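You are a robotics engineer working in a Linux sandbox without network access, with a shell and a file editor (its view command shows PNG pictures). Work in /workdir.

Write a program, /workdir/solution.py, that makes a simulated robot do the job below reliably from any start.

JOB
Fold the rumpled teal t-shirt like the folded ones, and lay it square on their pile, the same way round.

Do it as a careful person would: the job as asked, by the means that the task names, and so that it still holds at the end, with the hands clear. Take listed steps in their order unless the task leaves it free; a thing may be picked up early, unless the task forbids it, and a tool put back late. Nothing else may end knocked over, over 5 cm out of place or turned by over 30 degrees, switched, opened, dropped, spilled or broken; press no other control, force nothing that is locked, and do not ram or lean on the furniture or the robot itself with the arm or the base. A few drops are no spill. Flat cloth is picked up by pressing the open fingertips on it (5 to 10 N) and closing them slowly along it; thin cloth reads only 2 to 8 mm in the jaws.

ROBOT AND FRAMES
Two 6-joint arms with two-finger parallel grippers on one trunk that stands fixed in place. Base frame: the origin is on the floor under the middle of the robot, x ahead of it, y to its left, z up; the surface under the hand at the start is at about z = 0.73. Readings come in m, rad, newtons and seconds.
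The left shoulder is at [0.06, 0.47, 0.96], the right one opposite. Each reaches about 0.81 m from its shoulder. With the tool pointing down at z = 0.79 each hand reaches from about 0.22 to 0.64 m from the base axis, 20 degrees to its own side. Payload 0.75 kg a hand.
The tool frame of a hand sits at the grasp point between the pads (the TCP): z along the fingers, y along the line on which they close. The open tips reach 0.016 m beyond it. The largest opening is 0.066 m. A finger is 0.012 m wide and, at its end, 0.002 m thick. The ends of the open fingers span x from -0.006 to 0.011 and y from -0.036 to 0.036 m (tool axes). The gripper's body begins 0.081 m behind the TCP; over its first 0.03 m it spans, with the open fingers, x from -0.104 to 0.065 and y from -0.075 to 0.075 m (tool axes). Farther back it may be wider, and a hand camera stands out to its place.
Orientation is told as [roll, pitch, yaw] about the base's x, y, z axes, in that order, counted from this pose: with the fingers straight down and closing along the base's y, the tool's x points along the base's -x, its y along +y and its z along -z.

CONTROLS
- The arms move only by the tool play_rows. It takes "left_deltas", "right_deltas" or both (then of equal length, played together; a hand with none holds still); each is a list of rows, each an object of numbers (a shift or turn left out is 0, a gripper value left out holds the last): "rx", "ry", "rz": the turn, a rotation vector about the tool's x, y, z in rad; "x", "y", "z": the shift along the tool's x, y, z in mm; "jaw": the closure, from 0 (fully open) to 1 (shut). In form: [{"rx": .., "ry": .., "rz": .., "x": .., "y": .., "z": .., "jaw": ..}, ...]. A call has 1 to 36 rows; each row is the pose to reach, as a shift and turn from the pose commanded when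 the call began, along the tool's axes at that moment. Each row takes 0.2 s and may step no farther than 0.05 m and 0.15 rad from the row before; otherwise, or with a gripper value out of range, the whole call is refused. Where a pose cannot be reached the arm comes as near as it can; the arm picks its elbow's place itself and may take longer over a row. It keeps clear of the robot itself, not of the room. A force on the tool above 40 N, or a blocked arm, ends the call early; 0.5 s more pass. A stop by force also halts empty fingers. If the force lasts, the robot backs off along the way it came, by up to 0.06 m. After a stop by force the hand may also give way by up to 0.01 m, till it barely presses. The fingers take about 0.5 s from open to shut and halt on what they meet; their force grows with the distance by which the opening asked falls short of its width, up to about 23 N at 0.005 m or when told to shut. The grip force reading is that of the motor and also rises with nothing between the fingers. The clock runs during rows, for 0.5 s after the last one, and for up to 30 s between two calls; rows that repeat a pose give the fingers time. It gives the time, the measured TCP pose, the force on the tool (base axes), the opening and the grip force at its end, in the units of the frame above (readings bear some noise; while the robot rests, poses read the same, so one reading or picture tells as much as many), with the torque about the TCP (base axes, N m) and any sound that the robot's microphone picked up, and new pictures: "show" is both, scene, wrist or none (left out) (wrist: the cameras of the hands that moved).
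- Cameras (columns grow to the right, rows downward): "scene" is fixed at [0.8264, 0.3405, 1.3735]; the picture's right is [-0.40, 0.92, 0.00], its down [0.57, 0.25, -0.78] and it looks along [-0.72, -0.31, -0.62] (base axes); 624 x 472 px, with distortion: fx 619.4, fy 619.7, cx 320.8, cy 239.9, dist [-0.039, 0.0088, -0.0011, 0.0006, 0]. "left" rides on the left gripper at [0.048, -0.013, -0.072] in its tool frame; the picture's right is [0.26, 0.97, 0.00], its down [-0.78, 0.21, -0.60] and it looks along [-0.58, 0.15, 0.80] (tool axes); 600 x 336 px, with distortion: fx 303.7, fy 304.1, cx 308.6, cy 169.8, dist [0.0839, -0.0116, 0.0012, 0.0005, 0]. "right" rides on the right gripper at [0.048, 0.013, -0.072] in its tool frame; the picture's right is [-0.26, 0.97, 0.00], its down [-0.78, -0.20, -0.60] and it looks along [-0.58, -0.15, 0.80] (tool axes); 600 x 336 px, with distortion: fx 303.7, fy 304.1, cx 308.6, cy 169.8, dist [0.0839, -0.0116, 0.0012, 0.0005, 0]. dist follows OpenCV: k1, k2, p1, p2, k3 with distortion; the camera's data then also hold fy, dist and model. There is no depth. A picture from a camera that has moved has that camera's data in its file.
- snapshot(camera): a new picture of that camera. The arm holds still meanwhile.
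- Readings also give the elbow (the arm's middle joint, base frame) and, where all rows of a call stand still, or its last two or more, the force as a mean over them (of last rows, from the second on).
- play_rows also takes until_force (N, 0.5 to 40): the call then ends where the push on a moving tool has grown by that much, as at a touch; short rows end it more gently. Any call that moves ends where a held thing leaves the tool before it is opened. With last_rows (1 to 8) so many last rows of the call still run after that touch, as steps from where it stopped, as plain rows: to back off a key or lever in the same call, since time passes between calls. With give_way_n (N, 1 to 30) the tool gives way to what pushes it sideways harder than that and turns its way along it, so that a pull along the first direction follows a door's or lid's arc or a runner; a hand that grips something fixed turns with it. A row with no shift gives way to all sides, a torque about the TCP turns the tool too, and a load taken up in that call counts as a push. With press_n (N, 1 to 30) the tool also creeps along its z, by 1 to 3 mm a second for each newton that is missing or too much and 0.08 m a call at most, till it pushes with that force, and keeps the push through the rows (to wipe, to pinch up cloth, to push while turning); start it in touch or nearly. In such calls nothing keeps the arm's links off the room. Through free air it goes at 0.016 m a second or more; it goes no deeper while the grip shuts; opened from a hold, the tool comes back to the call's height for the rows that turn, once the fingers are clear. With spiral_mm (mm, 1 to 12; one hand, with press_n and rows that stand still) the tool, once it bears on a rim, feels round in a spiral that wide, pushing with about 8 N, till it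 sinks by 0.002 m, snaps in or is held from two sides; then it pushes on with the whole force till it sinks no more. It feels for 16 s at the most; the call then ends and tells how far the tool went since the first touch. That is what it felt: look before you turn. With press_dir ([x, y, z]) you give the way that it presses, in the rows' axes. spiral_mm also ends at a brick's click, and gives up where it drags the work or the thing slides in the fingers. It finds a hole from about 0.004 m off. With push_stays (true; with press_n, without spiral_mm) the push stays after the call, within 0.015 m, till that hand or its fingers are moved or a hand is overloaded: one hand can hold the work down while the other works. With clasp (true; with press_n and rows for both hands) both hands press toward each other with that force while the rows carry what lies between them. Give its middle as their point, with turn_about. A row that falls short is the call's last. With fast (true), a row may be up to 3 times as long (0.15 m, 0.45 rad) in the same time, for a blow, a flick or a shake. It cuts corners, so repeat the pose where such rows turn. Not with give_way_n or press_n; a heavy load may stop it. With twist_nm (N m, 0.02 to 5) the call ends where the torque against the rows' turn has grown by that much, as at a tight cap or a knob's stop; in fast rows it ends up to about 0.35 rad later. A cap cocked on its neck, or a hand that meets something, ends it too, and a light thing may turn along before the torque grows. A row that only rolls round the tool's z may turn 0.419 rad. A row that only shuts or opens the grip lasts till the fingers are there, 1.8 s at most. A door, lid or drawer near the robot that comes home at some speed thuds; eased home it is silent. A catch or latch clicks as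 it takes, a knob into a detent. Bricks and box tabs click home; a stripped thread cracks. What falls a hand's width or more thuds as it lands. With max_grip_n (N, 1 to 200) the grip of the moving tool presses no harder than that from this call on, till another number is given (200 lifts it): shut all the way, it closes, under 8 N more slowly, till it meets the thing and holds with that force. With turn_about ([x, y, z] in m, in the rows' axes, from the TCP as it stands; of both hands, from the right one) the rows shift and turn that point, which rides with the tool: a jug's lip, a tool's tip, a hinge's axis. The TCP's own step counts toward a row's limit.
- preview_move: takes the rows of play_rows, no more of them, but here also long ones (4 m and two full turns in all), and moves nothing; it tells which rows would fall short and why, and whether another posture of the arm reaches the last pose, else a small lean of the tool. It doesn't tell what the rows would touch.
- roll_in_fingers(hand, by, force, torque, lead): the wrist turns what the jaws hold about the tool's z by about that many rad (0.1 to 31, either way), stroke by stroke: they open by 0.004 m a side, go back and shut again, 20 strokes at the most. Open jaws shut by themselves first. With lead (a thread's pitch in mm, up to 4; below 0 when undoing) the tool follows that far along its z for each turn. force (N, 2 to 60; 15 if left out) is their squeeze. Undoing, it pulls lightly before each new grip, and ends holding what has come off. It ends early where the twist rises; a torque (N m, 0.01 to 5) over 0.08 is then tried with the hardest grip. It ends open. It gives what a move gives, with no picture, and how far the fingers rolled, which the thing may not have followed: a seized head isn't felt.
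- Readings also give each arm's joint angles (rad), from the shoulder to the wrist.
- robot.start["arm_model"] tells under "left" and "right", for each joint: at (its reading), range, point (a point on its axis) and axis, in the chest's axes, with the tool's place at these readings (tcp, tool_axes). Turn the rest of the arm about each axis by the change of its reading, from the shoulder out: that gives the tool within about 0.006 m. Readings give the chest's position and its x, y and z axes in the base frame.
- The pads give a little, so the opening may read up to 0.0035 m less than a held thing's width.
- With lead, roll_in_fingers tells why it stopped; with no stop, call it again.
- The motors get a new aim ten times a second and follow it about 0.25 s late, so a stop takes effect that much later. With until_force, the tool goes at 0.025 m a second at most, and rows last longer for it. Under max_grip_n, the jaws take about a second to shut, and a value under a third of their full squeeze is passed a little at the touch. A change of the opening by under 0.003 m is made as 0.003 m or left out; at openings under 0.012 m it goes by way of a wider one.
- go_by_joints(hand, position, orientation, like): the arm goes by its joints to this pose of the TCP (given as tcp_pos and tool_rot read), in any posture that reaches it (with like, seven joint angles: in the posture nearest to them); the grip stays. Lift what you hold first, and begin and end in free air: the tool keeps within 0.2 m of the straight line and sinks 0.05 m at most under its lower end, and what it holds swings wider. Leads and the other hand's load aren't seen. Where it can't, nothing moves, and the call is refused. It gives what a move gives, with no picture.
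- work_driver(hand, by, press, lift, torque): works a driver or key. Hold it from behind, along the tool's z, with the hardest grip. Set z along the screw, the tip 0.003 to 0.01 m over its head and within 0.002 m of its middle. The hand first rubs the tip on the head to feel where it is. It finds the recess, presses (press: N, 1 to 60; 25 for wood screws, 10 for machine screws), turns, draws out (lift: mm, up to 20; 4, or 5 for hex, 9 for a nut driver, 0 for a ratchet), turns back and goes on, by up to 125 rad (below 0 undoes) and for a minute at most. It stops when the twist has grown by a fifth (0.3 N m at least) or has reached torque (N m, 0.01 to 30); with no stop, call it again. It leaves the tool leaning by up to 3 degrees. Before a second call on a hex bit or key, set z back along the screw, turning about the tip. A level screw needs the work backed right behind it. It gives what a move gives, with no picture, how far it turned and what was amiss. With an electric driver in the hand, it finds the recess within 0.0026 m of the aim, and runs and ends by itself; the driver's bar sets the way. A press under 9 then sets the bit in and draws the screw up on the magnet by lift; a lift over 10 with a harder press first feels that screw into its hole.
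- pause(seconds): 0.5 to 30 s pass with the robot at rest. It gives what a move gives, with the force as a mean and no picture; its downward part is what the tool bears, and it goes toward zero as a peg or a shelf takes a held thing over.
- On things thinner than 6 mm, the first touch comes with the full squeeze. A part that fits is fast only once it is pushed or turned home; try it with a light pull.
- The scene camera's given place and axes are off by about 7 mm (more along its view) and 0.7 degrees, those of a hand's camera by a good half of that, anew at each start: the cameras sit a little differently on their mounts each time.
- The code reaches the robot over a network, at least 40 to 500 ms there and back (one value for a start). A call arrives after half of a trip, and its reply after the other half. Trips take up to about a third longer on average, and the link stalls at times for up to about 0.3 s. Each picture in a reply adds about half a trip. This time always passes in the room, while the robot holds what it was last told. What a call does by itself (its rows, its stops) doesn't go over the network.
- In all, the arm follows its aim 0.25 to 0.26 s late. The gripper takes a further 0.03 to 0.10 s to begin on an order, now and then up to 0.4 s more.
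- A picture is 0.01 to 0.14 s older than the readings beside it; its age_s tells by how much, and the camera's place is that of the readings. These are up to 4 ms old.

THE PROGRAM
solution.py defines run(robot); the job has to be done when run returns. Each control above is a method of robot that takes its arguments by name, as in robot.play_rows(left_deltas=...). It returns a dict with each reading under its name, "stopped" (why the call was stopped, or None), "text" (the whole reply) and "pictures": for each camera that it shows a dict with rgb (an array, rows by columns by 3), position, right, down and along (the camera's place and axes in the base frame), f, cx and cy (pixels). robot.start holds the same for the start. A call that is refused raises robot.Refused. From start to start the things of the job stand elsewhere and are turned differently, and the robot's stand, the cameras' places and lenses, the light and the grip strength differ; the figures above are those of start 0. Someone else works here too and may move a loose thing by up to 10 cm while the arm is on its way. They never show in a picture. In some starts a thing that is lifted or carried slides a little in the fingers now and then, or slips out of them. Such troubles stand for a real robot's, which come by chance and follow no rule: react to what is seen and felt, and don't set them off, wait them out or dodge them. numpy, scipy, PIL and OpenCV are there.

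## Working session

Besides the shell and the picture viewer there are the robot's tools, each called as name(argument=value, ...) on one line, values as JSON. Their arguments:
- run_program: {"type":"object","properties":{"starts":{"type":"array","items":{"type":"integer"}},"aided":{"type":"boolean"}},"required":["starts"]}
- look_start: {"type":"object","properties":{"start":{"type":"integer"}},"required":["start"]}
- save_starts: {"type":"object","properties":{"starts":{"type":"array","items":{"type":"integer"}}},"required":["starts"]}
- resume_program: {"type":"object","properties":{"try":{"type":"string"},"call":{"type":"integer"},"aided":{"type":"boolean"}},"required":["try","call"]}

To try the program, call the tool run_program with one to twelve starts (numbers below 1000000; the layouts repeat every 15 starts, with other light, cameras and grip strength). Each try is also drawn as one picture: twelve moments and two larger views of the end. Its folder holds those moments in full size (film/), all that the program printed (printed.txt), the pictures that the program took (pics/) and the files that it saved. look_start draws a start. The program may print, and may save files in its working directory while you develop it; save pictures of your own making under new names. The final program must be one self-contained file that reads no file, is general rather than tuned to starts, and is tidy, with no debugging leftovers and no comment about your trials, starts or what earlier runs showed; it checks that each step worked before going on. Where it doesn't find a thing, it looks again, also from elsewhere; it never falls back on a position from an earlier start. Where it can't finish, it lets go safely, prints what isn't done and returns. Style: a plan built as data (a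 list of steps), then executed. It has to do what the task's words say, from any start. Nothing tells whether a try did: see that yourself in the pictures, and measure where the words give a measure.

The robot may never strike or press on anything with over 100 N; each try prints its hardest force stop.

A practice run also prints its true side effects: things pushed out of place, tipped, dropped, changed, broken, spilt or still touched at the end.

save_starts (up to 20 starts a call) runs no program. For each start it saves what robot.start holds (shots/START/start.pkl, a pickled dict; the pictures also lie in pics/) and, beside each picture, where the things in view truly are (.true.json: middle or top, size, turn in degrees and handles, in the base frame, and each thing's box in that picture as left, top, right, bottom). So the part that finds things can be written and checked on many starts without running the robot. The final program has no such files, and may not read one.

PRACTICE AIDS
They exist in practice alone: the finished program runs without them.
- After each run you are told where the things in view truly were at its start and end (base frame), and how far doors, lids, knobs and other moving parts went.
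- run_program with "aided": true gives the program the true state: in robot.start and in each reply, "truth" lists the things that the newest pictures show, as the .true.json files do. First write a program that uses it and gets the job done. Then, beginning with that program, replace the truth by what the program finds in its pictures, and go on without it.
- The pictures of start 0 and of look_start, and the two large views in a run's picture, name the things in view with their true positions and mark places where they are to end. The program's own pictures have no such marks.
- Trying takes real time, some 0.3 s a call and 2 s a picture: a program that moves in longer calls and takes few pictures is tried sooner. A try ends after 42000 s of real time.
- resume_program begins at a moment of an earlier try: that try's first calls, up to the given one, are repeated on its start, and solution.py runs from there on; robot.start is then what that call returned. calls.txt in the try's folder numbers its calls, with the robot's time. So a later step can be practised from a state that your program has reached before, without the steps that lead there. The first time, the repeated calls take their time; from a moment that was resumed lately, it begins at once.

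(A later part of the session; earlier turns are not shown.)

View /workdir/viz/a.png

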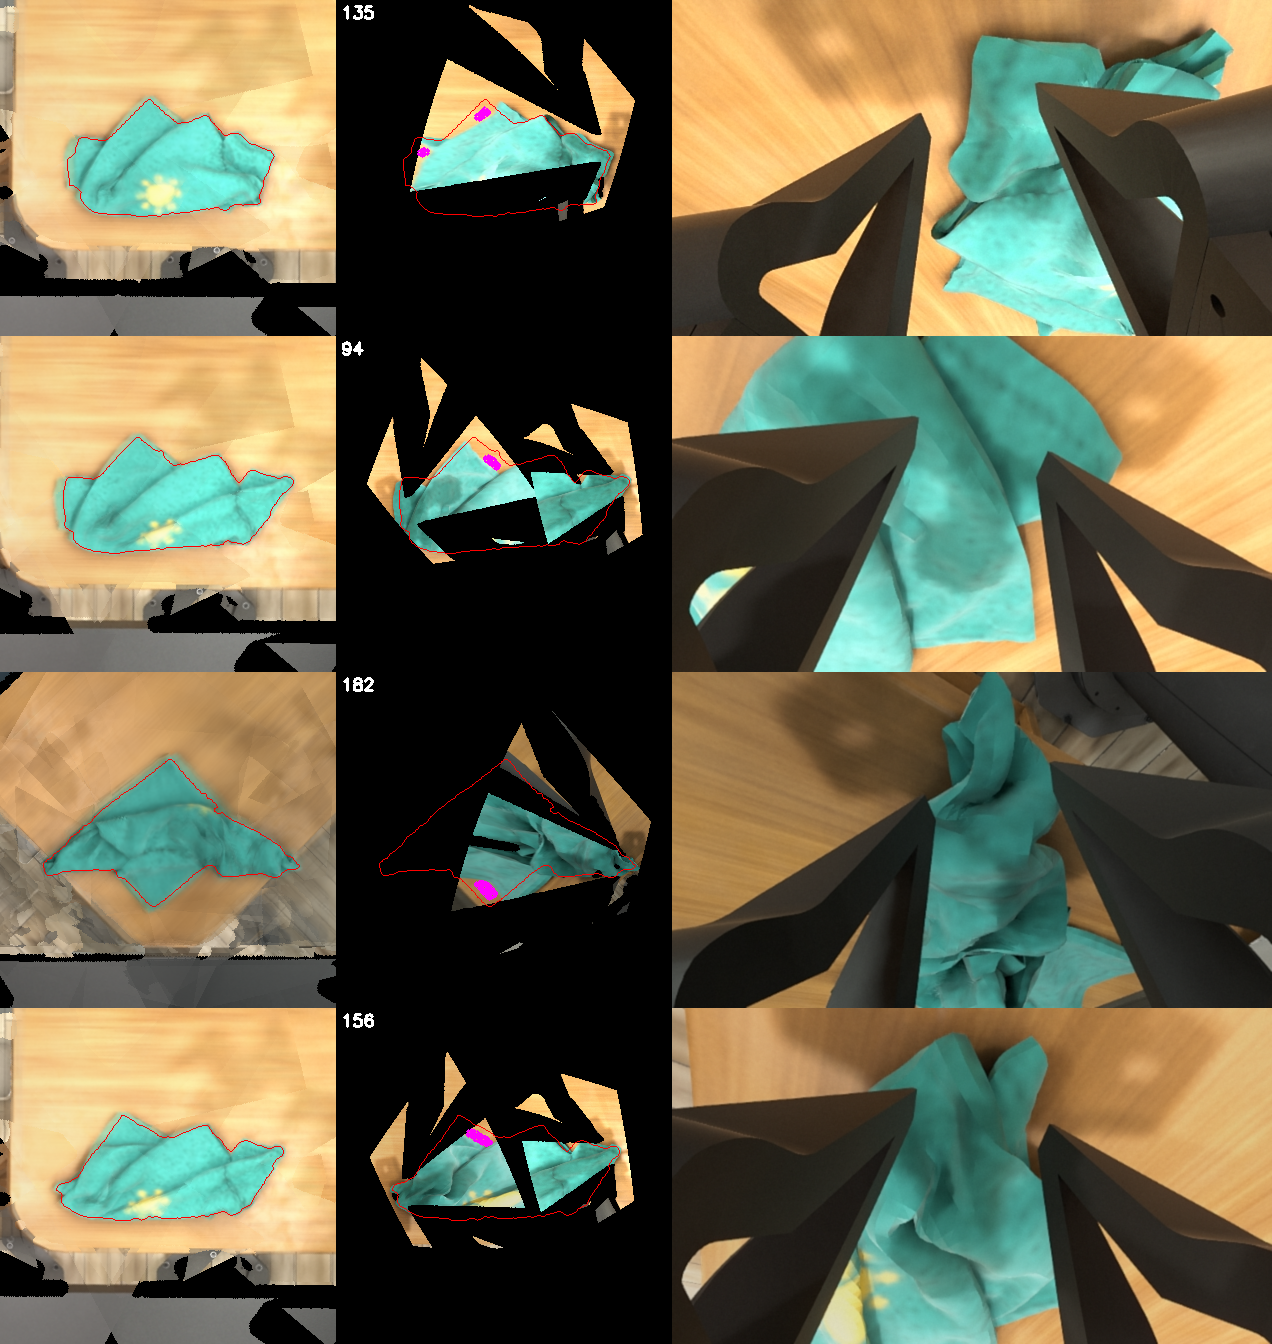

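```bash
cd /workdir; ls; wc -l src/*.py; cat src/p5_job.py
```

```text
__pycache__
dev
mont.py
pics
runs
shots
solution.py
src
src_old
src_s1
src_s10
src_s11
src_s12
src_s2
src_s3
src_s4
src_s5
src_s6
src_s7
src_s8
src_s9
start0
viz
   280 src/p1_arm.py
   265 src/p2_view.py
   322 src/p3_find.py
   350 src/p4_plan.py
   705 src/p5_job.py
  1922 total


# ---------------------------------------------------------------- the job

def mirrored(*points):
    return np.r_[points, np.conj(points)]


STRING = Drape(0.0, [(0.5, 0.53), (0.36, 0.39), (0.04, 0.06), (0.0, 0.025)], mirrored(0.02j, 0.25 + 0.07j, 0.48 + 0.03j))
SHAKE = Drape(0.44, [(0.34, 0.33), (0.29, 0.22), (0.0, 0.025)], mirrored(0.22j, 0.27 + 0.17j))
FLATTEN = Drape(0.29, [(0.16, 0.48), (0.36, 0.47), (0.36, 0.47), (0.33, 0.35), (0.04, 0.05), (0.0, 0.02)],
                mirrored(-0.025 + 0.16j, 0.33 + 0.19j, 0.44 + 0.1j))
# The rows for each leg of FLATTEN: it swings the shirt out beyond the hands' reach before it is drawn flat.
FLING = (2, 2, 1, 9, 2)
HALVE = Drape(None, [(0.24, 0.255), (0.03, 0.05), (0.0, 0.025)], mirrored(-0.025 + 0.11j, 0.135j, 0.1 + 0.145j, 0.2 + 0.11j))
HALF_OUTLINE = mirrored(-0.02, -0.02 + 0.08j, -0.02 + 0.16j, 0.06 + 0.195j, 0.12 + 0.22j, 0.15 + 0.18j, 0.18 + 0.14j, 0.215 + 0.06j, 0.21)
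STACK = Drape(None, [(0.28, 0.295), (0.14, 0.15), (0.04, 0.05), (0.0, 0.022)], None, 0.25)
TUCK = Drape(None, [(0.108, 0.155), (0.108, 0.155), (0.04, 0.05), (0.0, 0.022)], None, 0.06)

# How cloth is pinched: the opening, how far below the surface the fingertips are sent, and the least
# that the jaws read when they hold enough layers.
Grip = namedtuple("Grip", "opening depth thickness")
TIP_GRIP, HEM_GRIP = Grip(0.04, -0.001, 0.001), Grip(0.035, 0.004, 0.001)
SIDE_GRIP, STACK_GRIP, TUCK_GRIP = Grip(0.042, 0.006, 0.0024), Grip(0.054, 0.008, 0.0042), Grip(0.043, 0.005, 0.0024)
FOLD_GRIP = Grip(0.054, -0.005, 0.0048)

# Counted outward from the pile's side: the line at which the first side is taken, with the shirt in the middle, and
# where it is let go; the same for the second side, which is taken where it lies. The first fold rolls inward then.
STACK_TAKE, STACK_LEAVE, TUCK_TAKE, TUCK_LEAVE = -0.022, 0.001, -0.043, -0.013
# How far from its ends the halved shirt is taken, the span that results, and how much shorter the side folds make it.
END_INSET, FOLD_SPAN, SHRINKAGE = 0.022, 0.162, 0.01
# The folds draw the shirt's collar in and bulge at its other end, so it is set down this far toward the
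# pile's collar and turned by this angle.
STACK_AHEAD, STACK_SKEW = 0.014, 0.03
# The rounded edges of a shirt on the pile make it look this much smaller all round.
ROUNDING = 0.006
# The least area that the shirt covers when it is spread out, and when it lies in a single layer.
SPREAD_AREA, FLAT_AREA = 0.055, 0.095
# The most that is allowed for errors of sight when the folded shirt is judged.
SLACK = 0.01
HEM_INSET, FOLD_STRETCH, LONGEST_SPAN, MOST_EFFORT = 0.001, 0.009, 0.5, 45
# A hand that presses down slides away from its shoulder by this share of the way that it is held back.
SPLAY = 0.6
TAUT_FORCE, SLIDE_EFFORT, MOST_SLIDES = 14, 10, 12
# How far the pile may be turned while the shirt is folded onto it.
SLANTS = np.radians(np.arange(-60, 76, 15))


def shifted(poses, shift):
    return {arm: Pose(pose.position + shift, pose.axes) for arm, pose in poses.items()}


def parted(poses, shift):
    """The left hand shifted this way and the right hand the other."""
    return {arm: Pose(pose.position + at(arm.side * shift, 0.0), pose.axes) for arm, pose in poses.items()}


def slipped(arms):
    return "the shirt slipped out" if any(arm.width < 0.0008 for arm in arms) else None


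def crush(clearance):
    """Grows from 0 as cloth lies closer to the board than this."""
    return excess((0.024 - clearance) / 0.007) + excess((0.052 - clearance) / 0.035)


def ring(middle, radius):
    return middle + radius * np.exp(0.25j * np.pi * np.arange(8))


class Job:
    """What the robot knows of the table, and the steps and tests that PLAN is made of."""

    def __init__(self, robot):
        self.body = Body(robot)
        self.arms = self.body.arms
        self.samples = {}
        self.table = self.pile = self.home = self.board = self.board_home = None
        self.cloth = self.hem = self.front = self.half = self.package = None
        self.tops, self.shunned, self.fetched = [], [], []
        self.on_pile = self.tucked = self.patted = self.pile_moved = False
        self.loose = self.slack = 0
        self.widest = SHAKE.span

    # -------------------------------------------------------- looking

    def travel(self, poses, opening, show=None):
        """Bring hands to these poses through free air; a hand that is not needed, or might meet the other, rests first."""
        gaps = [gap({arm: by_joints(arm, arm.goal, pose, share) for arm, pose in poses.items()}) for share in np.linspace(0, 1, 9)]
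        close = min(gaps) < min(0.2, gaps[0], gaps[-1])
        rests = {arm: posture(arm, *OVERVIEWS[-1]) for arm in self.arms if close or arm not in poses}
        rests = {arm: rest for arm, rest in rests.items() if rows_needed(arm.goal, rest) > 0.5}
        stopped = (rests and self.body.move(Way(rests), between=by_joints)
                   or self.body.move(Way(poses, opening), Way(poses), between=by_joints, show=show))
        if stopped:
            raise Setback(stopped)

    def view_from(self, poses):
        self.travel(poses, JAW_SPAN, "wrist")
        views = self.body.views()
        self.samples.update((view.arm, view) for view in views)
        return views

    def views_from(self, postures):
        return [view for numbers in postures for view in self.view_from({arm: posture(arm, *numbers) for arm in self.arms})]

    def close_views(self, points, z, count, earlier=()):
        arm, views = min(self.arms, key=lambda arm: abs(flat(arm.shoulder) - points.mean())), list(earlier)
        for _ in range(count):
            views += self.view_from({arm: vantage(self.samples[arm], points, z, views)})
        return views

    def survey(self):
        """Calibrate the arms and find the table and the pile; a second round looks from other places."""
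        views = []
        for offset in (0, (-0.02, 0.03, -0.01, 0.15, 0.05, -0.05)):
            views += self.views_from(np.add(SURVEY, offset))
            for arm in self.arms:
                mask_fingers(arm, views)
            table = find_table(views) if len(calibrate(self.arms, views)) >= 10 else None
            near = None if table is None else spot_pile(views, table)
            if near is not None:
                for arm in self.arms:
                    arm.walls = far_edges(table)
                self.measure_pile(near)
                self.table = table
                return
        raise Setback("the table or the pile cannot be made out")

    def measure_pile(self, near):
        """Find the pile and its board close to a point: by its orange shirt, or by the teal one once that covers it."""
        views = []
        for radius in (0.14, 0.19, 0.24):
            views = self.close_views(ring(near, radius), TABLE_Z + 0.06, 2 if views else 3, views)
            pile = self.pile_under_shirt(views) if self.on_pile else find_pile(views, near, self.pile and self.pile.collar)
            if pile:
                guess = carried(self.board, self.pile, pile) if self.board else pile._replace(width=BOARD_WIDTH, length=BOARD_LENGTH)
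                board = find_board(views, guess)
                self.pile, self.board = pile, board or guess
                if board:
                    break
        if not pile:
            raise Setback("the pile cannot be made out")
        if not self.on_pile:
            self.tops.append(pile.top)
            self.pile = pile._replace(top=np.median(self.tops))
        if not (self.pile_moved or self.on_pile):
            self.home, self.board_home = self.pile, self.board

    def pile_under_shirt(self, views):
        cloth = Cloth(views, self.table, self.cloth.z)
        package = cloth.folded(self.pile.collar) if cloth.whole else None
        if package is None:
            return None
        pile = carried(self.pile, self.package, package)
        self.cloth, self.package = cloth, package
        return pile

    def look(self):
        """Find the shirt and work out how it lies."""
        if self.table is None:
            self.survey()
        self.hem = self.front = self.half = self.package = None
        if self.on_pile:
            self.look_on_pile()
        if not self.on_pile:
            self.look_on_table()

    def look_on_pile(self):
        views = []
        for radius in (0.16, 0.21):
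            views = self.close_views(ring(self.pile.middle, radius), self.pile.top, 2 if views else 3, views)
            self.cloth = Cloth(views, self.table, self.pile.top + 0.018)
            if self.cloth.whole and self.cloth.emblem is not None:
                break
        board = self.tucked and self.loose and find_board(views, self.board)
        if board and abs(board.middle - self.board.middle) > 0.007:
            self.pile, self.board = carried(self.pile, self.board, board), board
        self.on_pile = self.cloth.area > 0 and (self.cloth.inside(ring(self.pile.middle, 0.06)) > 0).any()
        self.package = self.cloth.folded(self.pile.collar) if self.on_pile else None

    def look_on_table(self):
        views = []
        for postures in (OVERVIEWS, [numbers for numbers in SURVEY if numbers not in OVERVIEWS]):
            views += self.views_from(postures)
            self.cloth = Cloth(views, self.table)
            if self.cloth.whole:
                break
        if self.cloth.area < SPREAD_AREA:
            self.cloth = Cloth(views, self.table, TABLE_Z + 0.02)
        elif self.cloth.area < FLAT_AREA:
            self.half = Cloth(views, self.table, TABLE_Z + 0.01).front(SHIRT_LENGTH / 2 + 0.01)
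        if self.cloth.firm.sum() * CLOTH_GRID.cell ** 2 < 0.004:
            raise Setback("the shirt cannot be found on the table")
        if self.is_spread():
            self.hem, self.front = self.cloth.hem(), self.cloth.front(SHIRT_LENGTH)

    def room(self):
        """How far each cell of ROOM_GRID lies inside the table's edge and clear of the pile and its way home."""
        return np.min([self.table] + [beyond(board, ROOM_GRID.points) - 0.025 for board in self.lane(self.home) + [self.board]]
                      + [-0.03 - wall.beyond(ROOM_GRID.points) for wall in self.body.left.walls], 0)

    # -------------------------------------------------------- tests

    @property
    def width(self):
        return self.pile.width + 2 * ROUNDING

    @property
    def length(self):
        return self.pile.length + 2 * ROUNDING

    @property
    def fold_line(self):
        """How far from its middle the shirt's first side is folded."""
        return self.width / 2 + STACK_TAKE

    def is_pile_home(self):
        return all(abs(now.middle - home.middle) < 0.033 and abs(np.angle(now.collar / home.collar)) < 0.3
                   for now, home in ((self.pile, self.home), (self.board, self.board_home)))

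    def is_at_hand(self):
        return not self.on_pile and self.is_pile_home() and self.pinch_effort(*self.cloth.tips(0.024), LOOSE) < 20

    def is_spread(self):
        return not self.on_pile and self.is_pile_home() and self.cloth.area > SPREAD_AREA

    def shows_hem(self):
        return self.hem is not None

    def lies_face_up(self):
        return self.front is not None

    def is_halved(self):
        half = self.half
        return (half is not None and abs(half.length - SHRINKAGE - self.length) < 0.02 and half.bow < 0.012
                and ((half.cloth.outline - half.neck) / half.way).real.max() < 0.018)

    def print_miss(self):
        """How far the print lies from its place on the pile: toward the collar + i * toward the pile's left."""
        return (self.cloth.emblem - self.pile.middle) / self.pile.collar - (self.length / 2 - NECK_TO_PRINT)

    def corner_misses(self):
        """The same for the folded shirt's corners, those of the collar's end first."""
        return (corners_of(self.package) - corners_of(self.pile._replace(width=self.width, length=self.length))) / self.pile.collar

    def fault(self):
        """By how much the folded shirt fails the worst of its measures: size, edges, and what sticks out."""
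        package, misses = self.package, self.corner_misses()
        return max(abs(package.width - self.width) - 0.021, abs(package.length - self.length) - 0.025,
                   np.abs(misses.imag).max() - 0.026, np.abs(misses.real).max() - 0.029,
                   beyond(package, self.cloth.outline).max() - 0.015)

    def is_on_top(self):
        """Whether the shirt lies on the pile, within reach of both hands, with the print about in its place."""
        return self.on_pile and self.loose and self.cloth.emblem is not None and abs(self.print_miss()) < 0.08

    def is_ready_to_stack(self):
        return self.is_on_top() or (self.is_halved() and self.next_draw() is None)

    def is_half_stacked(self):
        """Whether the shirt lies on the pile with one side folded under and the print still over toward that side."""
        if not self.is_on_top():
            return False
        miss, collar = self.print_miss(), self.pile.collar
        folded = self.cloth.reach(self.cloth.emblem + collar * np.linspace(-0.04, 0.08, 13), -1j * self.loose * collar)
        return (abs(miss.real) < 0.05 and -self.loose * miss.imag > (0.02 if self.tucked else -0.01)
                and np.abs(folded - self.fold_line).max() < 0.045)

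    def is_stacked(self):
        """Whether the shirt lies folded and square on the pile; a slight fault is let be where it is hard to mend."""
        if self.package is None or not self.tucked:
            return False
        if not self.loose:
            return self.fault() < 1.6 * SLACK
        return (self.is_on_top() and abs(self.print_miss()) < 0.04
                and (self.fault() < self.slack or (self.fault() < SLACK and self.stack_move().effort > MOST_EFFORT / 2)))

    def is_patted(self):
        return self.patted and self.is_stacked()

    def is_done(self):
        return self.is_patted() and self.is_pile_home()

    # -------------------------------------------------------- handling cloth

    def approach(self, poses, opening, height, show=None):
        """Come down to this height above the poses, and note how far off the hands come to rest."""
        self.travel(shifted(poses, 0.14 * UP), opening)
        if self.body.move(Way(shifted(poses, height * UP), rows=4), show=show) or not all([arm.settle() for arm in poses]):
            raise Setback("the hands cannot get at the shirt")

    def pinch(self, move, grip):
        """Press the open fingertips on the cloth and close them along it; a hand that gets too little goes deeper."""
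        if move.effort > MOST_EFFORT:
            raise OutOfReach("the hands cannot do that from here")
< truncated lines 327-480 >
...gn((1j * front.way / pinch.line).real), afterwards)
                              for pinch in self.takes(*sides)), SIDE_GRIP)

    def stack_holds(self, pile, side, hand, span, ahead=0.0):
        """The holds with which a halved shirt, taken by the fold line of one side, is laid on a pile.

        `hand` is 1 if the left hand has the collar's end, else -1. The shirt is laid so far to that side
        that the other fold line comes to lie where it can be pinched.
        """
        middle = pile.middle + pile.collar * (ahead + 1j * side * (self.width / 2 + STACK_LEAVE))
        line = hand * pile.collar * np.exp(1j * side * STACK_SKEW)
        return drape_holds(STACK._replace(span=span + FOLD_STRETCH), middle, line, side * hand, pile.top)

    def tuck_holds(self, pile, side, hand, span, ahead=0.0):
        """The holds with which the side that hangs over a pile's edge is folded under."""
        middle = pile.middle + pile.collar * (ahead + 1j * side * (self.width / 2 + TUCK_LEAVE))
        return drape_holds(TUCK._replace(span=span + FOLD_STRETCH), middle, hand * pile.collar, side * hand, pile.top)

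    def key_holds(self, pile):
        """The first and last holds of both folds onto a pile, for each first side and hand that may be used."""
        return {(side, hand): self.tuck_holds(pile, -side, hand, FOLD_SPAN)[::-3] + self.stack_holds(pile, side, hand, FOLD_SPAN)[::3]
                for side in (1, -1) for hand in (1, -1)}

    def stack_efforts(self, pile):
        return {key: effort(self.arms, holds, ALOFT, pile) for key, holds in self.key_holds(pile).items()}

    def onward(self, place, goals, costs):
        """How hard it is to draw the pile to each goal and fold a halved shirt onto it there.

        `place` gives the points of one or more such shirts on the table, `costs` are the goals' stack_efforts.
        """
        way, efforts = place(1) - place(0), []
        for (side, hand), cost in costs.items():
            pinch = Hold(place(0.1 + 1j * side * self.fold_line), TABLE_Z, hand * way, FOLD_SPAN)
            efforts.append(np.add.outer(effort(self.arms, [pinch], WRY), cost)
                           + 0.5 * swing_between(np.asarray(pinch.line)[..., None], hand * goals.collar) ** 2)
        outline = np.array([place(point) for point in HALF_OUTLINE])[..., None]
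        clearance = reduce(np.minimum, (beyond(board, point) for board in self.lane(goals) for point in outline))
        return np.min(efforts, 0) + crush(clearance) + 12 * slide_length(self.pile, goals, self.rim_side)

    def stack_move(self):
        pile, half, moves = self.pile, self.half, []
        for side in [-self.loose] if self.on_pile else (1, -1):
            if self.on_pile:
                ends = self.cloth.fold_ends(pile.collar, side, END_INSET)
                middle, way, floor = self.cloth.emblem + pile.collar * (NECK_TO_PRINT - self.length / 2), pile.collar, pile.top
            else:
                ends = half.cloth.ends(half.way, side * self.fold_line, END_INSET)
                middle, way, floor = half.place(half.length / 2), half.way, TABLE_Z
            for hand, pinch in zip((-1, 1), pinches(*ends, floor)):
                holds = self.stack_holds(pile, side, hand, pinch.span, ((pinch.middle - middle) / way).real + STACK_AHEAD)
                move = plan_move(self.arms, lifting(pinch, holds[0], STACK.clear), holds, pile=pile)
                afterwards = effort(self.arms, self.tuck_holds(pile, -side, hand, pinch.span)[::-1], ALOFT, pile)
                moves.append(move._replace(drawback=afterwards + crossing(pinch)))
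        return cheapest(moves)

    def stack(self):
        """Lift the halved shirt by one side's fold line and draw it onto the pile, so that this side folds under.

        A shirt that lies badly on the pile is lifted by the same fold again; the other side then falls open.
        """
        move = self.stack_move()
        self.slack = min(self.slack + self.tucked * SLACK / 3, SLACK)
        self.pinch(move, FOLD_GRIP if self.on_pile else STACK_GRIP)
        self.on_pile, self.tucked, self.patted = True, False, False
        self.loose = -np.sign(((move.holds[-1].middle - self.pile.middle) / self.pile.collar).imag)
        self.carry(move)

    def tuck(self):
        """Lift the side that hangs over the pile's edge by its fold line and lay it down folded under.

        The fingertips keep off the pile's rounded edges, by which they would push its top shirt about.
        """
        pile, side, moves = self.pile, self.loose, []
        emblem = (self.cloth.emblem - pile.middle) / pile.collar
        offset = min(self.width / 2 + 0.003, self.width / 2 + TUCK_TAKE - side * emblem.imag)
        ends = (self.cloth.ends(pile.collar, side * offset, END_INSET) - pile.middle) / pile.collar
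        ends = np.clip(ends.real, 0.026 - self.length / 2, self.length / 2 - 0.036) + 1j * ends.imag
        ahead = ends.real.mean() + np.clip(self.length / 2 - NECK_TO_PRINT + 0.004 - emblem.real, -0.015, 0.015)
        for hand, pinch in zip((-1, 1), pinches(*pile.middle + pile.collar * ends, pile.top)):
            holds = self.tuck_holds(pile, side, hand, pinch.span, ahead)
            moves.append(plan_move(self.arms, lifting(pinch, holds[0], TUCK.clear), holds, pile=pile))
        move = cheapest(moves)
        self.pinch(move, TUCK_GRIP)
        self.tucked = True
        self.carry(move)

    def pat(self):
        """Press down the two corners at which the folds lie thickest, with whichever hand gets there more easily."""
        self.patted, self.slack, z = True, max(self.slack, SLACK / 2), self.pile.top + 0.006
        inner = self.package._replace(width=self.package.width - 0.06, length=self.package.length - 0.05)
        for point in corners_of(inner)[2:]:
            move = cheapest(plan_move([arm], [Hold(point, z, line)], [Hold(point, z + 0.09, line)], LOOSE, self.pile)
                            for arm in self.arms for line in self.pile.collar * np.array([1, 1j]))
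            if move.effort < MOST_EFFORT / 2:
                poses = move.poses[0]
                self.approach(poses, 0.02, 0.055)
                self.body.move(Way(poses, rows=5), Way(poses, rows=3))
                self.body.move(Way(shifted(poses, 0.04 * UP), rows=4), Way(shifted(poses, 0.14 * UP)))

    # -------------------------------------------------------- steps with the pile

    @cached_property
    def rim_side(self):
        """The side of the pile that faces the middle of the table."""
        return np.sign(((ROOM_GRID.points[self.table > 0].mean() - self.home.middle) / self.home.collar).imag)

    @cached_property
    def rim_reach(self):
        return RimReach(self.arms)

    @cached_property
    def stations(self):
        """Places at which both hands can fold a shirt onto the pile, and their stack_efforts: for each way
        that the pile may be turned, those nearest to its home."""
        home, cells = self.home, ROOM_GRID.points[::5, ::5][self.table[::5, ::5] > self.home.length / 2 + 0.01]
        goals = home._replace(middle=cells + np.zeros((len(SLANTS), 1)), collar=home.collar * np.exp(1j * SLANTS)[:, None] + 0 * cells)
        far = np.min([stretch(self.arms, holds) for holds in self.key_holds(goals).values()], 0)
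        rows = np.arange(len(SLANTS))[:, None]
        goals = some(goals, (np.argsort(excess(far - 4) + np.abs(cells - home.middle))[:, :60] + rows * len(cells)).ravel())
        costs = self.stack_efforts(goals._replace(middle=goals.middle + 0.01 * unit(home.middle - goals.middle)))
        merits = np.min(list(costs.values()), 0) + 150 * np.abs(goals.middle - home.middle)
        best = (np.argsort(merits.reshape(-1, 60))[:, :20] + rows * 60).ravel()
        return some(goals, best), {key: cost[best] for key, cost in costs.items()}

    def lane(self, goal):
        """The places that the board passes as it takes the pile to a goal."""
        board, goal = self.board, carried(self.board, self.pile, goal)
        return [goal._replace(middle=goal.middle + share * (board.middle - goal.middle),
                              collar=goal.collar * (board.collar / goal.collar) ** share) for share in (0, 0.2, 0.4, 0.7)]

    def next_slide(self, goal, gain=0.0, cloth=()):
        """The slide that takes the board on toward a goal, keeping it on the table and off these points of cloth,
        and the hand's move for it; None if the board is close enough."""
        def hindrance(boards, points):
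            clearance = reduce(np.minimum, (beyond(boards, point) for point in cloth), np.inf)
            nearest = boards.middle.real - (np.abs(boards.collar.real) * BOARD_LENGTH + np.abs(boards.collar.imag) * BOARD_WIDTH) / 2
            return (excess((brink - ROOM_GRID.sample(self.table, boards.middle)) / 0.01) + crush(clearance)
                    + excess((STAND_FRONT + 0.055 - nearest) / 0.01)
                    + excess((0.02 - ROOM_GRID.sample(self.table, points)) / 0.02).sum(0)
                    + sum(4 * np.exp(-np.abs((points[0] - first) / 0.03) ** 2 - np.abs((points[1] - last) / 0.1) ** 2)
                          for first, last in self.shunned))

        brink, options = min(0.11, ROOM_GRID.sample(self.table, self.board_home.middle)), []
        for slide in islice(iter(partial(first_slide, self.rim_reach, self.board, goal, gain, self.rim_side, hindrance), None), 5):
            options.append((slide, cheapest(poking(arm, slide) for arm in self.arms)))
            if options[-1][1].effort < SLIDE_EFFORT:
                break
            self.shunned.append(slide.points)
        return min(options, key=lambda option: option[1].effort, default=None)

    def next_draw(self):
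        """The slide toward the best station for the halved shirt; None if the pile lies about as well already."""
        goals, costs = self.stations
        efforts = self.onward(self.half.place, goals, costs)
        gain = self.onward(self.half.place, self.pile, self.stack_efforts(self.pile)).min() - efforts.min()
        goal = carried(self.board, self.pile, some(goals, efforts.argmin()))
        return self.next_slide(goal, gain / 2, self.cloth.outline[::8]) if gain > 2 else None

    def next_return(self):
        """The slide toward home; if the shirts have shifted on the board, each makes up for half of that."""
        home, under = self.board_home, carried(self.board, self.pile, self.home)
        goal = home._replace(middle=(home.middle + under.middle) / 2, collar=unit(home.collar + under.collar))
        return self.next_slide(goal, cloth=self.cloth.outline[::8] if self.cloth.area and not self.on_pile else ())

    def slide(self, slide, move):
        """Press a fingertip down and take the board along; a slide that hardly moves it is shunned from then on."""
        body, start, touch, (above, first, last, away) = self.body, self.board, slide.touch, move.poses
        arm, aside = next(iter(first)), at(-0.015 * slide.inwards[0], 0.0)
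        self.travel(above, 0.0)
        if (body.move(Way(shifted(first, aside + 0.012 * UP), rows=10), Way(shifted(first, 0.5 * aside + 0.008 * UP)))
                or not arm.settle() or body.move(Way(shifted(first, 0.005 * UP)), Way(first))):
            self.shunned.append(slide.points)
            raise Setback("the hand cannot get at the board")
        self.pile_moved = True
        body.move(Way(first, rows=8), Way(last, rows=int(abs(slide.points[1] - slide.points[0]) / touch.step) + 1),
                  press_n=touch.force, press_dir=(-arm.command.axes[2]).tolist())
        rest = {arm: arm.pose()}
        away = shifted(rest, away[arm].position - last[arm].position)
        body.move(Way(shifted(away, -0.09 * UP)), Way(shifted(away, 0.03 * UP)), Way(away, rows=2))
        arm.stay()
        self.measure_pile(slide.board.middle)
        if slide_length(start, self.board, self.rim_side) < 0.25 * slide_length(start, slide.board, self.rim_side):
            self.shunned.append(slide.points)

    def move_pile(self, next_slide):
        self.measure_pile(self.pile.middle)
        for slide in islice(iter(next_slide, None), MOST_SLIDES):
            self.slide(*slide)

    def draw_pile(self):
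        self.move_pile(self.next_draw)

    def return_pile(self):
        self.loose = 0
        self.move_pile(self.next_return)


# ---------------------------------------------------------------- the plan

# A step is skipped when its result, or that of a later one, shows. It is given up for an earlier one after so many tries.
Step = namedtuple("Step", "name act done tries")

PLAN = [
    Step("bring the shirt within reach of both hands", Job.fetch, Job.is_at_hand, np.inf),
    Step("string it out if nothing else helped", Job.string_out, Job.is_spread, 3),
    Step("shake it by other corners if the first pair did not help", Job.turn_out, Job.is_at_hand, 2),
    Step("shake it out until its hem shows", Job.shake_out, Job.shows_hem, 1),
    Step("lay it flat and face up", Job.lay_flat, Job.lies_face_up, 3),
    Step("fold it in half", Job.halve, Job.is_halved, 2),
    Step("draw the pile within reach of both hands", Job.draw_pile, Job.is_ready_to_stack, 4),
    Step("lay it on the pile with one side folded under", Job.stack, Job.is_half_stacked, 3),
    Step("fold the other side under", Job.tuck, Job.is_stacked, 3),
    Step("pat it flat", Job.pat, Job.is_patted, np.inf),
    Step("slide the pile back to its place", Job.return_pile, Job.is_done, np.inf),
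]
MOST_STEPS, MOST_LOOKS = 32, 3


def execute(job, plan):
    """Look, then take the step after the furthest one whose result shows; returns the steps that are left."""
    left, tries, looks = plan, np.zeros(len(plan)), 0
    for _ in range(MOST_STEPS):
        number, looks = 0, looks + 1
        if looks > MOST_LOOKS:
            break
        try:
            job.look()
            looks = 0
            ready = [0] + [k + 1 for k, step in enumerate(plan) if step.done(job)]
            left = plan[ready[-1]:]
            if not left:
                break
            number = max((k for k in ready if tries[k] < plan[k].tries), default=0)
            print(plan[number].name)
            plan[number].act(job)
            tries[number] += 1
            tries[number + 1:] = 0
        except (Setback, job.body.robot.Refused) as setback:
            print(f"  setback: {setback}")
            tries[number] += np.inf if isinstance(setback, OutOfReach) else 0.5
            job.withdraw()
    return left


def run(robot):
    job = Job(robot)
    left = execute(job, PLAN)
    try:
        if left and job.pile_moved and not job.is_pile_home():
            job.return_pile()
        job.travel({arm: posture(arm, *OVERVIEWS[-1]) for arm in job.arms}, JAW_SPAN)
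    except (Setback, robot.Refused) as setback:
        print(f"  setback: {setback}")
        job.withdraw()
    print("Not done: " + "; ".join(step.name for step in left) if left else "Done: the shirt lies folded on the pile.")
```

```bash
cd /workdir; sed -n 262,425p src/p5_job.py
```

```text
        """Whether the shirt lies on the pile with one side folded under and the print still over toward that side."""
        if not self.is_on_top():
            return False
        miss, collar = self.print_miss(), self.pile.collar
        folded = self.cloth.reach(self.cloth.emblem + collar * np.linspace(-0.04, 0.08, 13), -1j * self.loose * collar)
        return (abs(miss.real) < 0.05 and -self.loose * miss.imag > (0.02 if self.tucked else -0.01)
                and np.abs(folded - self.fold_line).max() < 0.045)

    def is_stacked(self):
        """Whether the shirt lies folded and square on the pile; a slight fault is let be where it is hard to mend."""
        if self.package is None or not self.tucked:
            return False
        if not self.loose:
            return self.fault() < 1.6 * SLACK
        return (self.is_on_top() and abs(self.print_miss()) < 0.04
                and (self.fault() < self.slack or (self.fault() < SLACK and self.stack_move().effort > MOST_EFFORT / 2)))

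    def is_patted(self):
        return self.patted and self.is_stacked()

    def is_done(self):
        return self.is_patted() and self.is_pile_home()

    # -------------------------------------------------------- handling cloth

    def approach(self, poses, opening, height, show=None):
        """Come down to this height above the poses, and note how far off the hands come to rest."""
        self.travel(shifted(poses, 0.14 * UP), opening)
        if self.body.move(Way(shifted(poses, height * UP), rows=4), show=show) or not all([arm.settle() for arm in poses]):
            raise Setback("the hands cannot get at the shirt")

    def pinch(self, move, grip):
        """Press the open fingertips on the cloth and close them along it; a hand that gets too little goes deeper."""
        if move.effort > MOST_EFFORT:
            raise OutOfReach("the hands cannot do that from here")
        body = self.body
        poses = {arm: Pose(pose.position + 0.008 * abs(pose.axes[2, 0]) * UP, pose.axes) for arm, pose in move.poses[0].items()}
        self.approach(poses, grip.opening, 0.035, "wrist")
        if not self.on_pile and self.cloth.has_moved(body.views()):
            raise Setback("the shirt has been moved")
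        lacking = poses
        for depth in grip.depth + np.array([0.0, 0.004, 0.008]):
            down = {arm: Pose(pose.position + at(SPLAY * (depth + 0.003) * unit(flat(arm.shoulder - pose.position)), -depth), pose.axes)
                    for arm, pose in lacking.items()}
            stopped = body.move(Way(shifted(lacking, 0.008 * UP), grip.opening), Way(down, rows=2), Way(down), Way(down, 0.0))
            if stopped or any(arm.width > 0.6 * grip.opening for arm in lacking):
                body.move(Way({arm: arm.goal for arm in lacking}, 0.0))
            lacking = {arm: pose for arm, pose in lacking.items() if not grip.thickness <= arm.width < 0.6 * grip.opening}
            if not lacking:
                return
        if not all(0.001 <= arm.width < 0.6 * grip.opening for arm in lacking):
            raise Setback("a pinch came up empty")

    def let_go(self, arms, away=0j):
        """Open the hands where they are, then take them up."""
        poses = {arm: arm.goal for arm in arms}
        if self.body.move(Way(poses, 0.03), Way(shifted(poses, at(away, 0.025)), rows=2), Way(shifted(poses, at(away, 0.14)))):
            self.body.move(Way({arm: Pose(arm.goal.position + 0.1 * UP, arm.goal.axes) for arm in arms}, 0.03))

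    def withdraw(self):
        """Open and raise whichever hand is down at the table."""
        low = [arm for arm in self.arms if arm.pose().position[2] < TABLE_Z + 0.13]
        if low:
            self.let_go(low)

    def pull_taut(self, poses, line, most):
        """Part the hands until the cloth between them pulls; returns how far each went."""
        self.body.move(Way(parted(poses, 0.015 * line), rows=2))
        self.body.move(Way(parted(poses, most * line)), until_force=TAUT_FORCE)
        return np.mean([arm.side * (flat(arm.goal.position - pose.position) / line).real for arm, pose in poses.items()]) * line

    def put_back(self, poses):
        """Go back along a lift that was cut short, and let go where it began."""
        reached = np.argmin([sum(rows_needed(arm.goal, pose) for arm, pose in stop.items()) for stop in poses])
        self.body.move(*map(Way, poses[1:reached][::-1]), Way(shifted(poses[0], 0.02 * UP)))
        self.let_go(poses[0])

    def carry(self, move, spread=0.0, fling=None):
        """Lift the pinched cloth, lay it down and let go. While it hangs, it may be spread by up to so much."""
        poses, last = move.poses, move.holds[-1]
        stopped = self.body.move(*map(Way, poses[1:move.hang + 1])) or slipped(poses[0])
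        if stopped:
            self.put_back(poses[:move.hang + 1])
            raise Setback(stopped)
        if spread > 0.03:
            gained = self.pull_taut(poses[move.hang], last.line, spread / 2)
            poses = [parted(stop, gained) for stop in poses]
        if fling:
            stopped = self.body.move(*(Way(stop, rows=rows) for stop, rows in zip(poses[move.hang + 1:], fling)), fast=True)
        else:
            stopped = self.body.move(*map(Way, poses[move.hang + 1:]))
        if stopped:
            self.body.move(Way(poses[-1]))
        lost = slipped(poses[0])
        self.let_go(poses[0], 0.015 * unit(last.middle - move.holds[-2].middle))
        if lost:
            raise Setback(lost)

    def perform(self, move, grip, **manner):
        self.pinch(move, grip)
        self.carry(move, **manner)

    def pinch_effort(self, first, second, leans=ROUGH):
        return np.min([effort(self.arms, [hold], leans) for hold in pinches(first, second)], 0)

    def takes(self, first, second, leans=FINE):
        """The ways of pinching two points that are not much harder than the easiest."""
        holds = pinches(first, second)
        efforts = [effort(self.arms, [hold], leans) for hold in holds]
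        return [hold for hold, own in zip(holds, efforts) if own < min(efforts) + 4]

    # -------------------------------------------------------- steps with the shirt

    def fetch(self):
        """Drag the shirt to where both hands can take it: by one end if it can be, and not twice by the same spot."""
        if not (self.on_pile or self.is_pile_home()):
            return self.return_pile()
        places = ROOM_GRID.points[::6, ::6][self.room()[::6, ::6] > 0.05]
        tips, floor = ([self.pile.middle] * 2, self.pile.top) if self.on_pile else (self.cloth.tips(0.024), TABLE_Z)
        moves = []
        for arm in self.arms:
            for spot in tips + [self.cloth.nearest(flat(arm.shoulder) + 0.3, 0.025)] * (not self.on_pile):
                other = max(tips, key=lambda tip: abs(tip - spot))
                apart = np.abs(other - places)
                costs = (self.pinch_effort(places, places + unit(other - places) * np.clip(apart, 0.3, SHAKE.span))
                         + excess((0.38 - apart) / 0.03) + 5 * np.abs(places - spot))
                best = np.argmin(costs + excess((np.abs(places - flat(arm.shoulder)) - 0.64) / 0.02))
                holds = [Hold(spot + share * (places[best] - spot), z, unit(places[best] - spot))
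                         for share, z in ((0, floor), (0.1, floor + 0.08), (0.5, floor + 0.12), (1, TABLE_Z + 0.025))]
                drawback = min(costs[best], 20) + 12 * (spot not in tips) + 12 * sum(abs(spot - old) < 0.02 for old in self.fetched)
                moves.append(plan_move([arm], holds[:2], holds[2:], LOOSE)._replace(drawback=drawback))
        move = cheapest(moves)
        self.fetched.append(move.holds[0].middle)
        self.perform(move, TIP_GRIP)

    def string_out(self):
        """Hang the shirt by one end and lay it out in a line, then by the end that hung lowest."""
        def afterwards(place):
            return self.pinch_effort(place(0.02), place(0.46))

        held = self.cloth.middle
        for again in (False, True):
            if again:
                self.look()
            tip = max(self.cloth.tips(0.018), key=lambda tip: abs(tip - held))
            arm = min(self.arms, key=lambda arm: abs(tip - flat(arm.shoulder)))
            move = cheapest(plan_drape([arm], self.room(), Hold(tip, TABLE_Z, 1j), STRING, trail, afterwards, LOOSE) for trail in (1, -1))
            self.perform(move, TIP_GRIP)
            held = move.holds[-1].middle
        self.widest = LONGEST_SPAN

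    def shake(self, first, second, drape, widest):
        """Lift the shirt by two spots, pull it taut and lay it down again."""
        def afterwards(place):
            return self.pinch_effort(place(0.25 + 0.145j), place(0.25 - 0.145j))

        drape = drape._replace(span=max(abs(first - second), 0.28))
        move = cheapest(plan_drape(self.arms, self.room(), pinch, drape, 1, afterwards, LOOSE)
                        for pinch in self.takes(first, second, LOOSE))
        self.perform(move, TIP_GRIP, spread=widest - drape.span)

    def turn_out(self):
        """Shake the shirt by another pair of corners, and so high that what lies folded under falls out."""
        self.shake(*self.cloth.other_tips(0.024), SHAKE._replace(way=[(0.34, 0.43)] + SHAKE.way), SHAKE.span)
```

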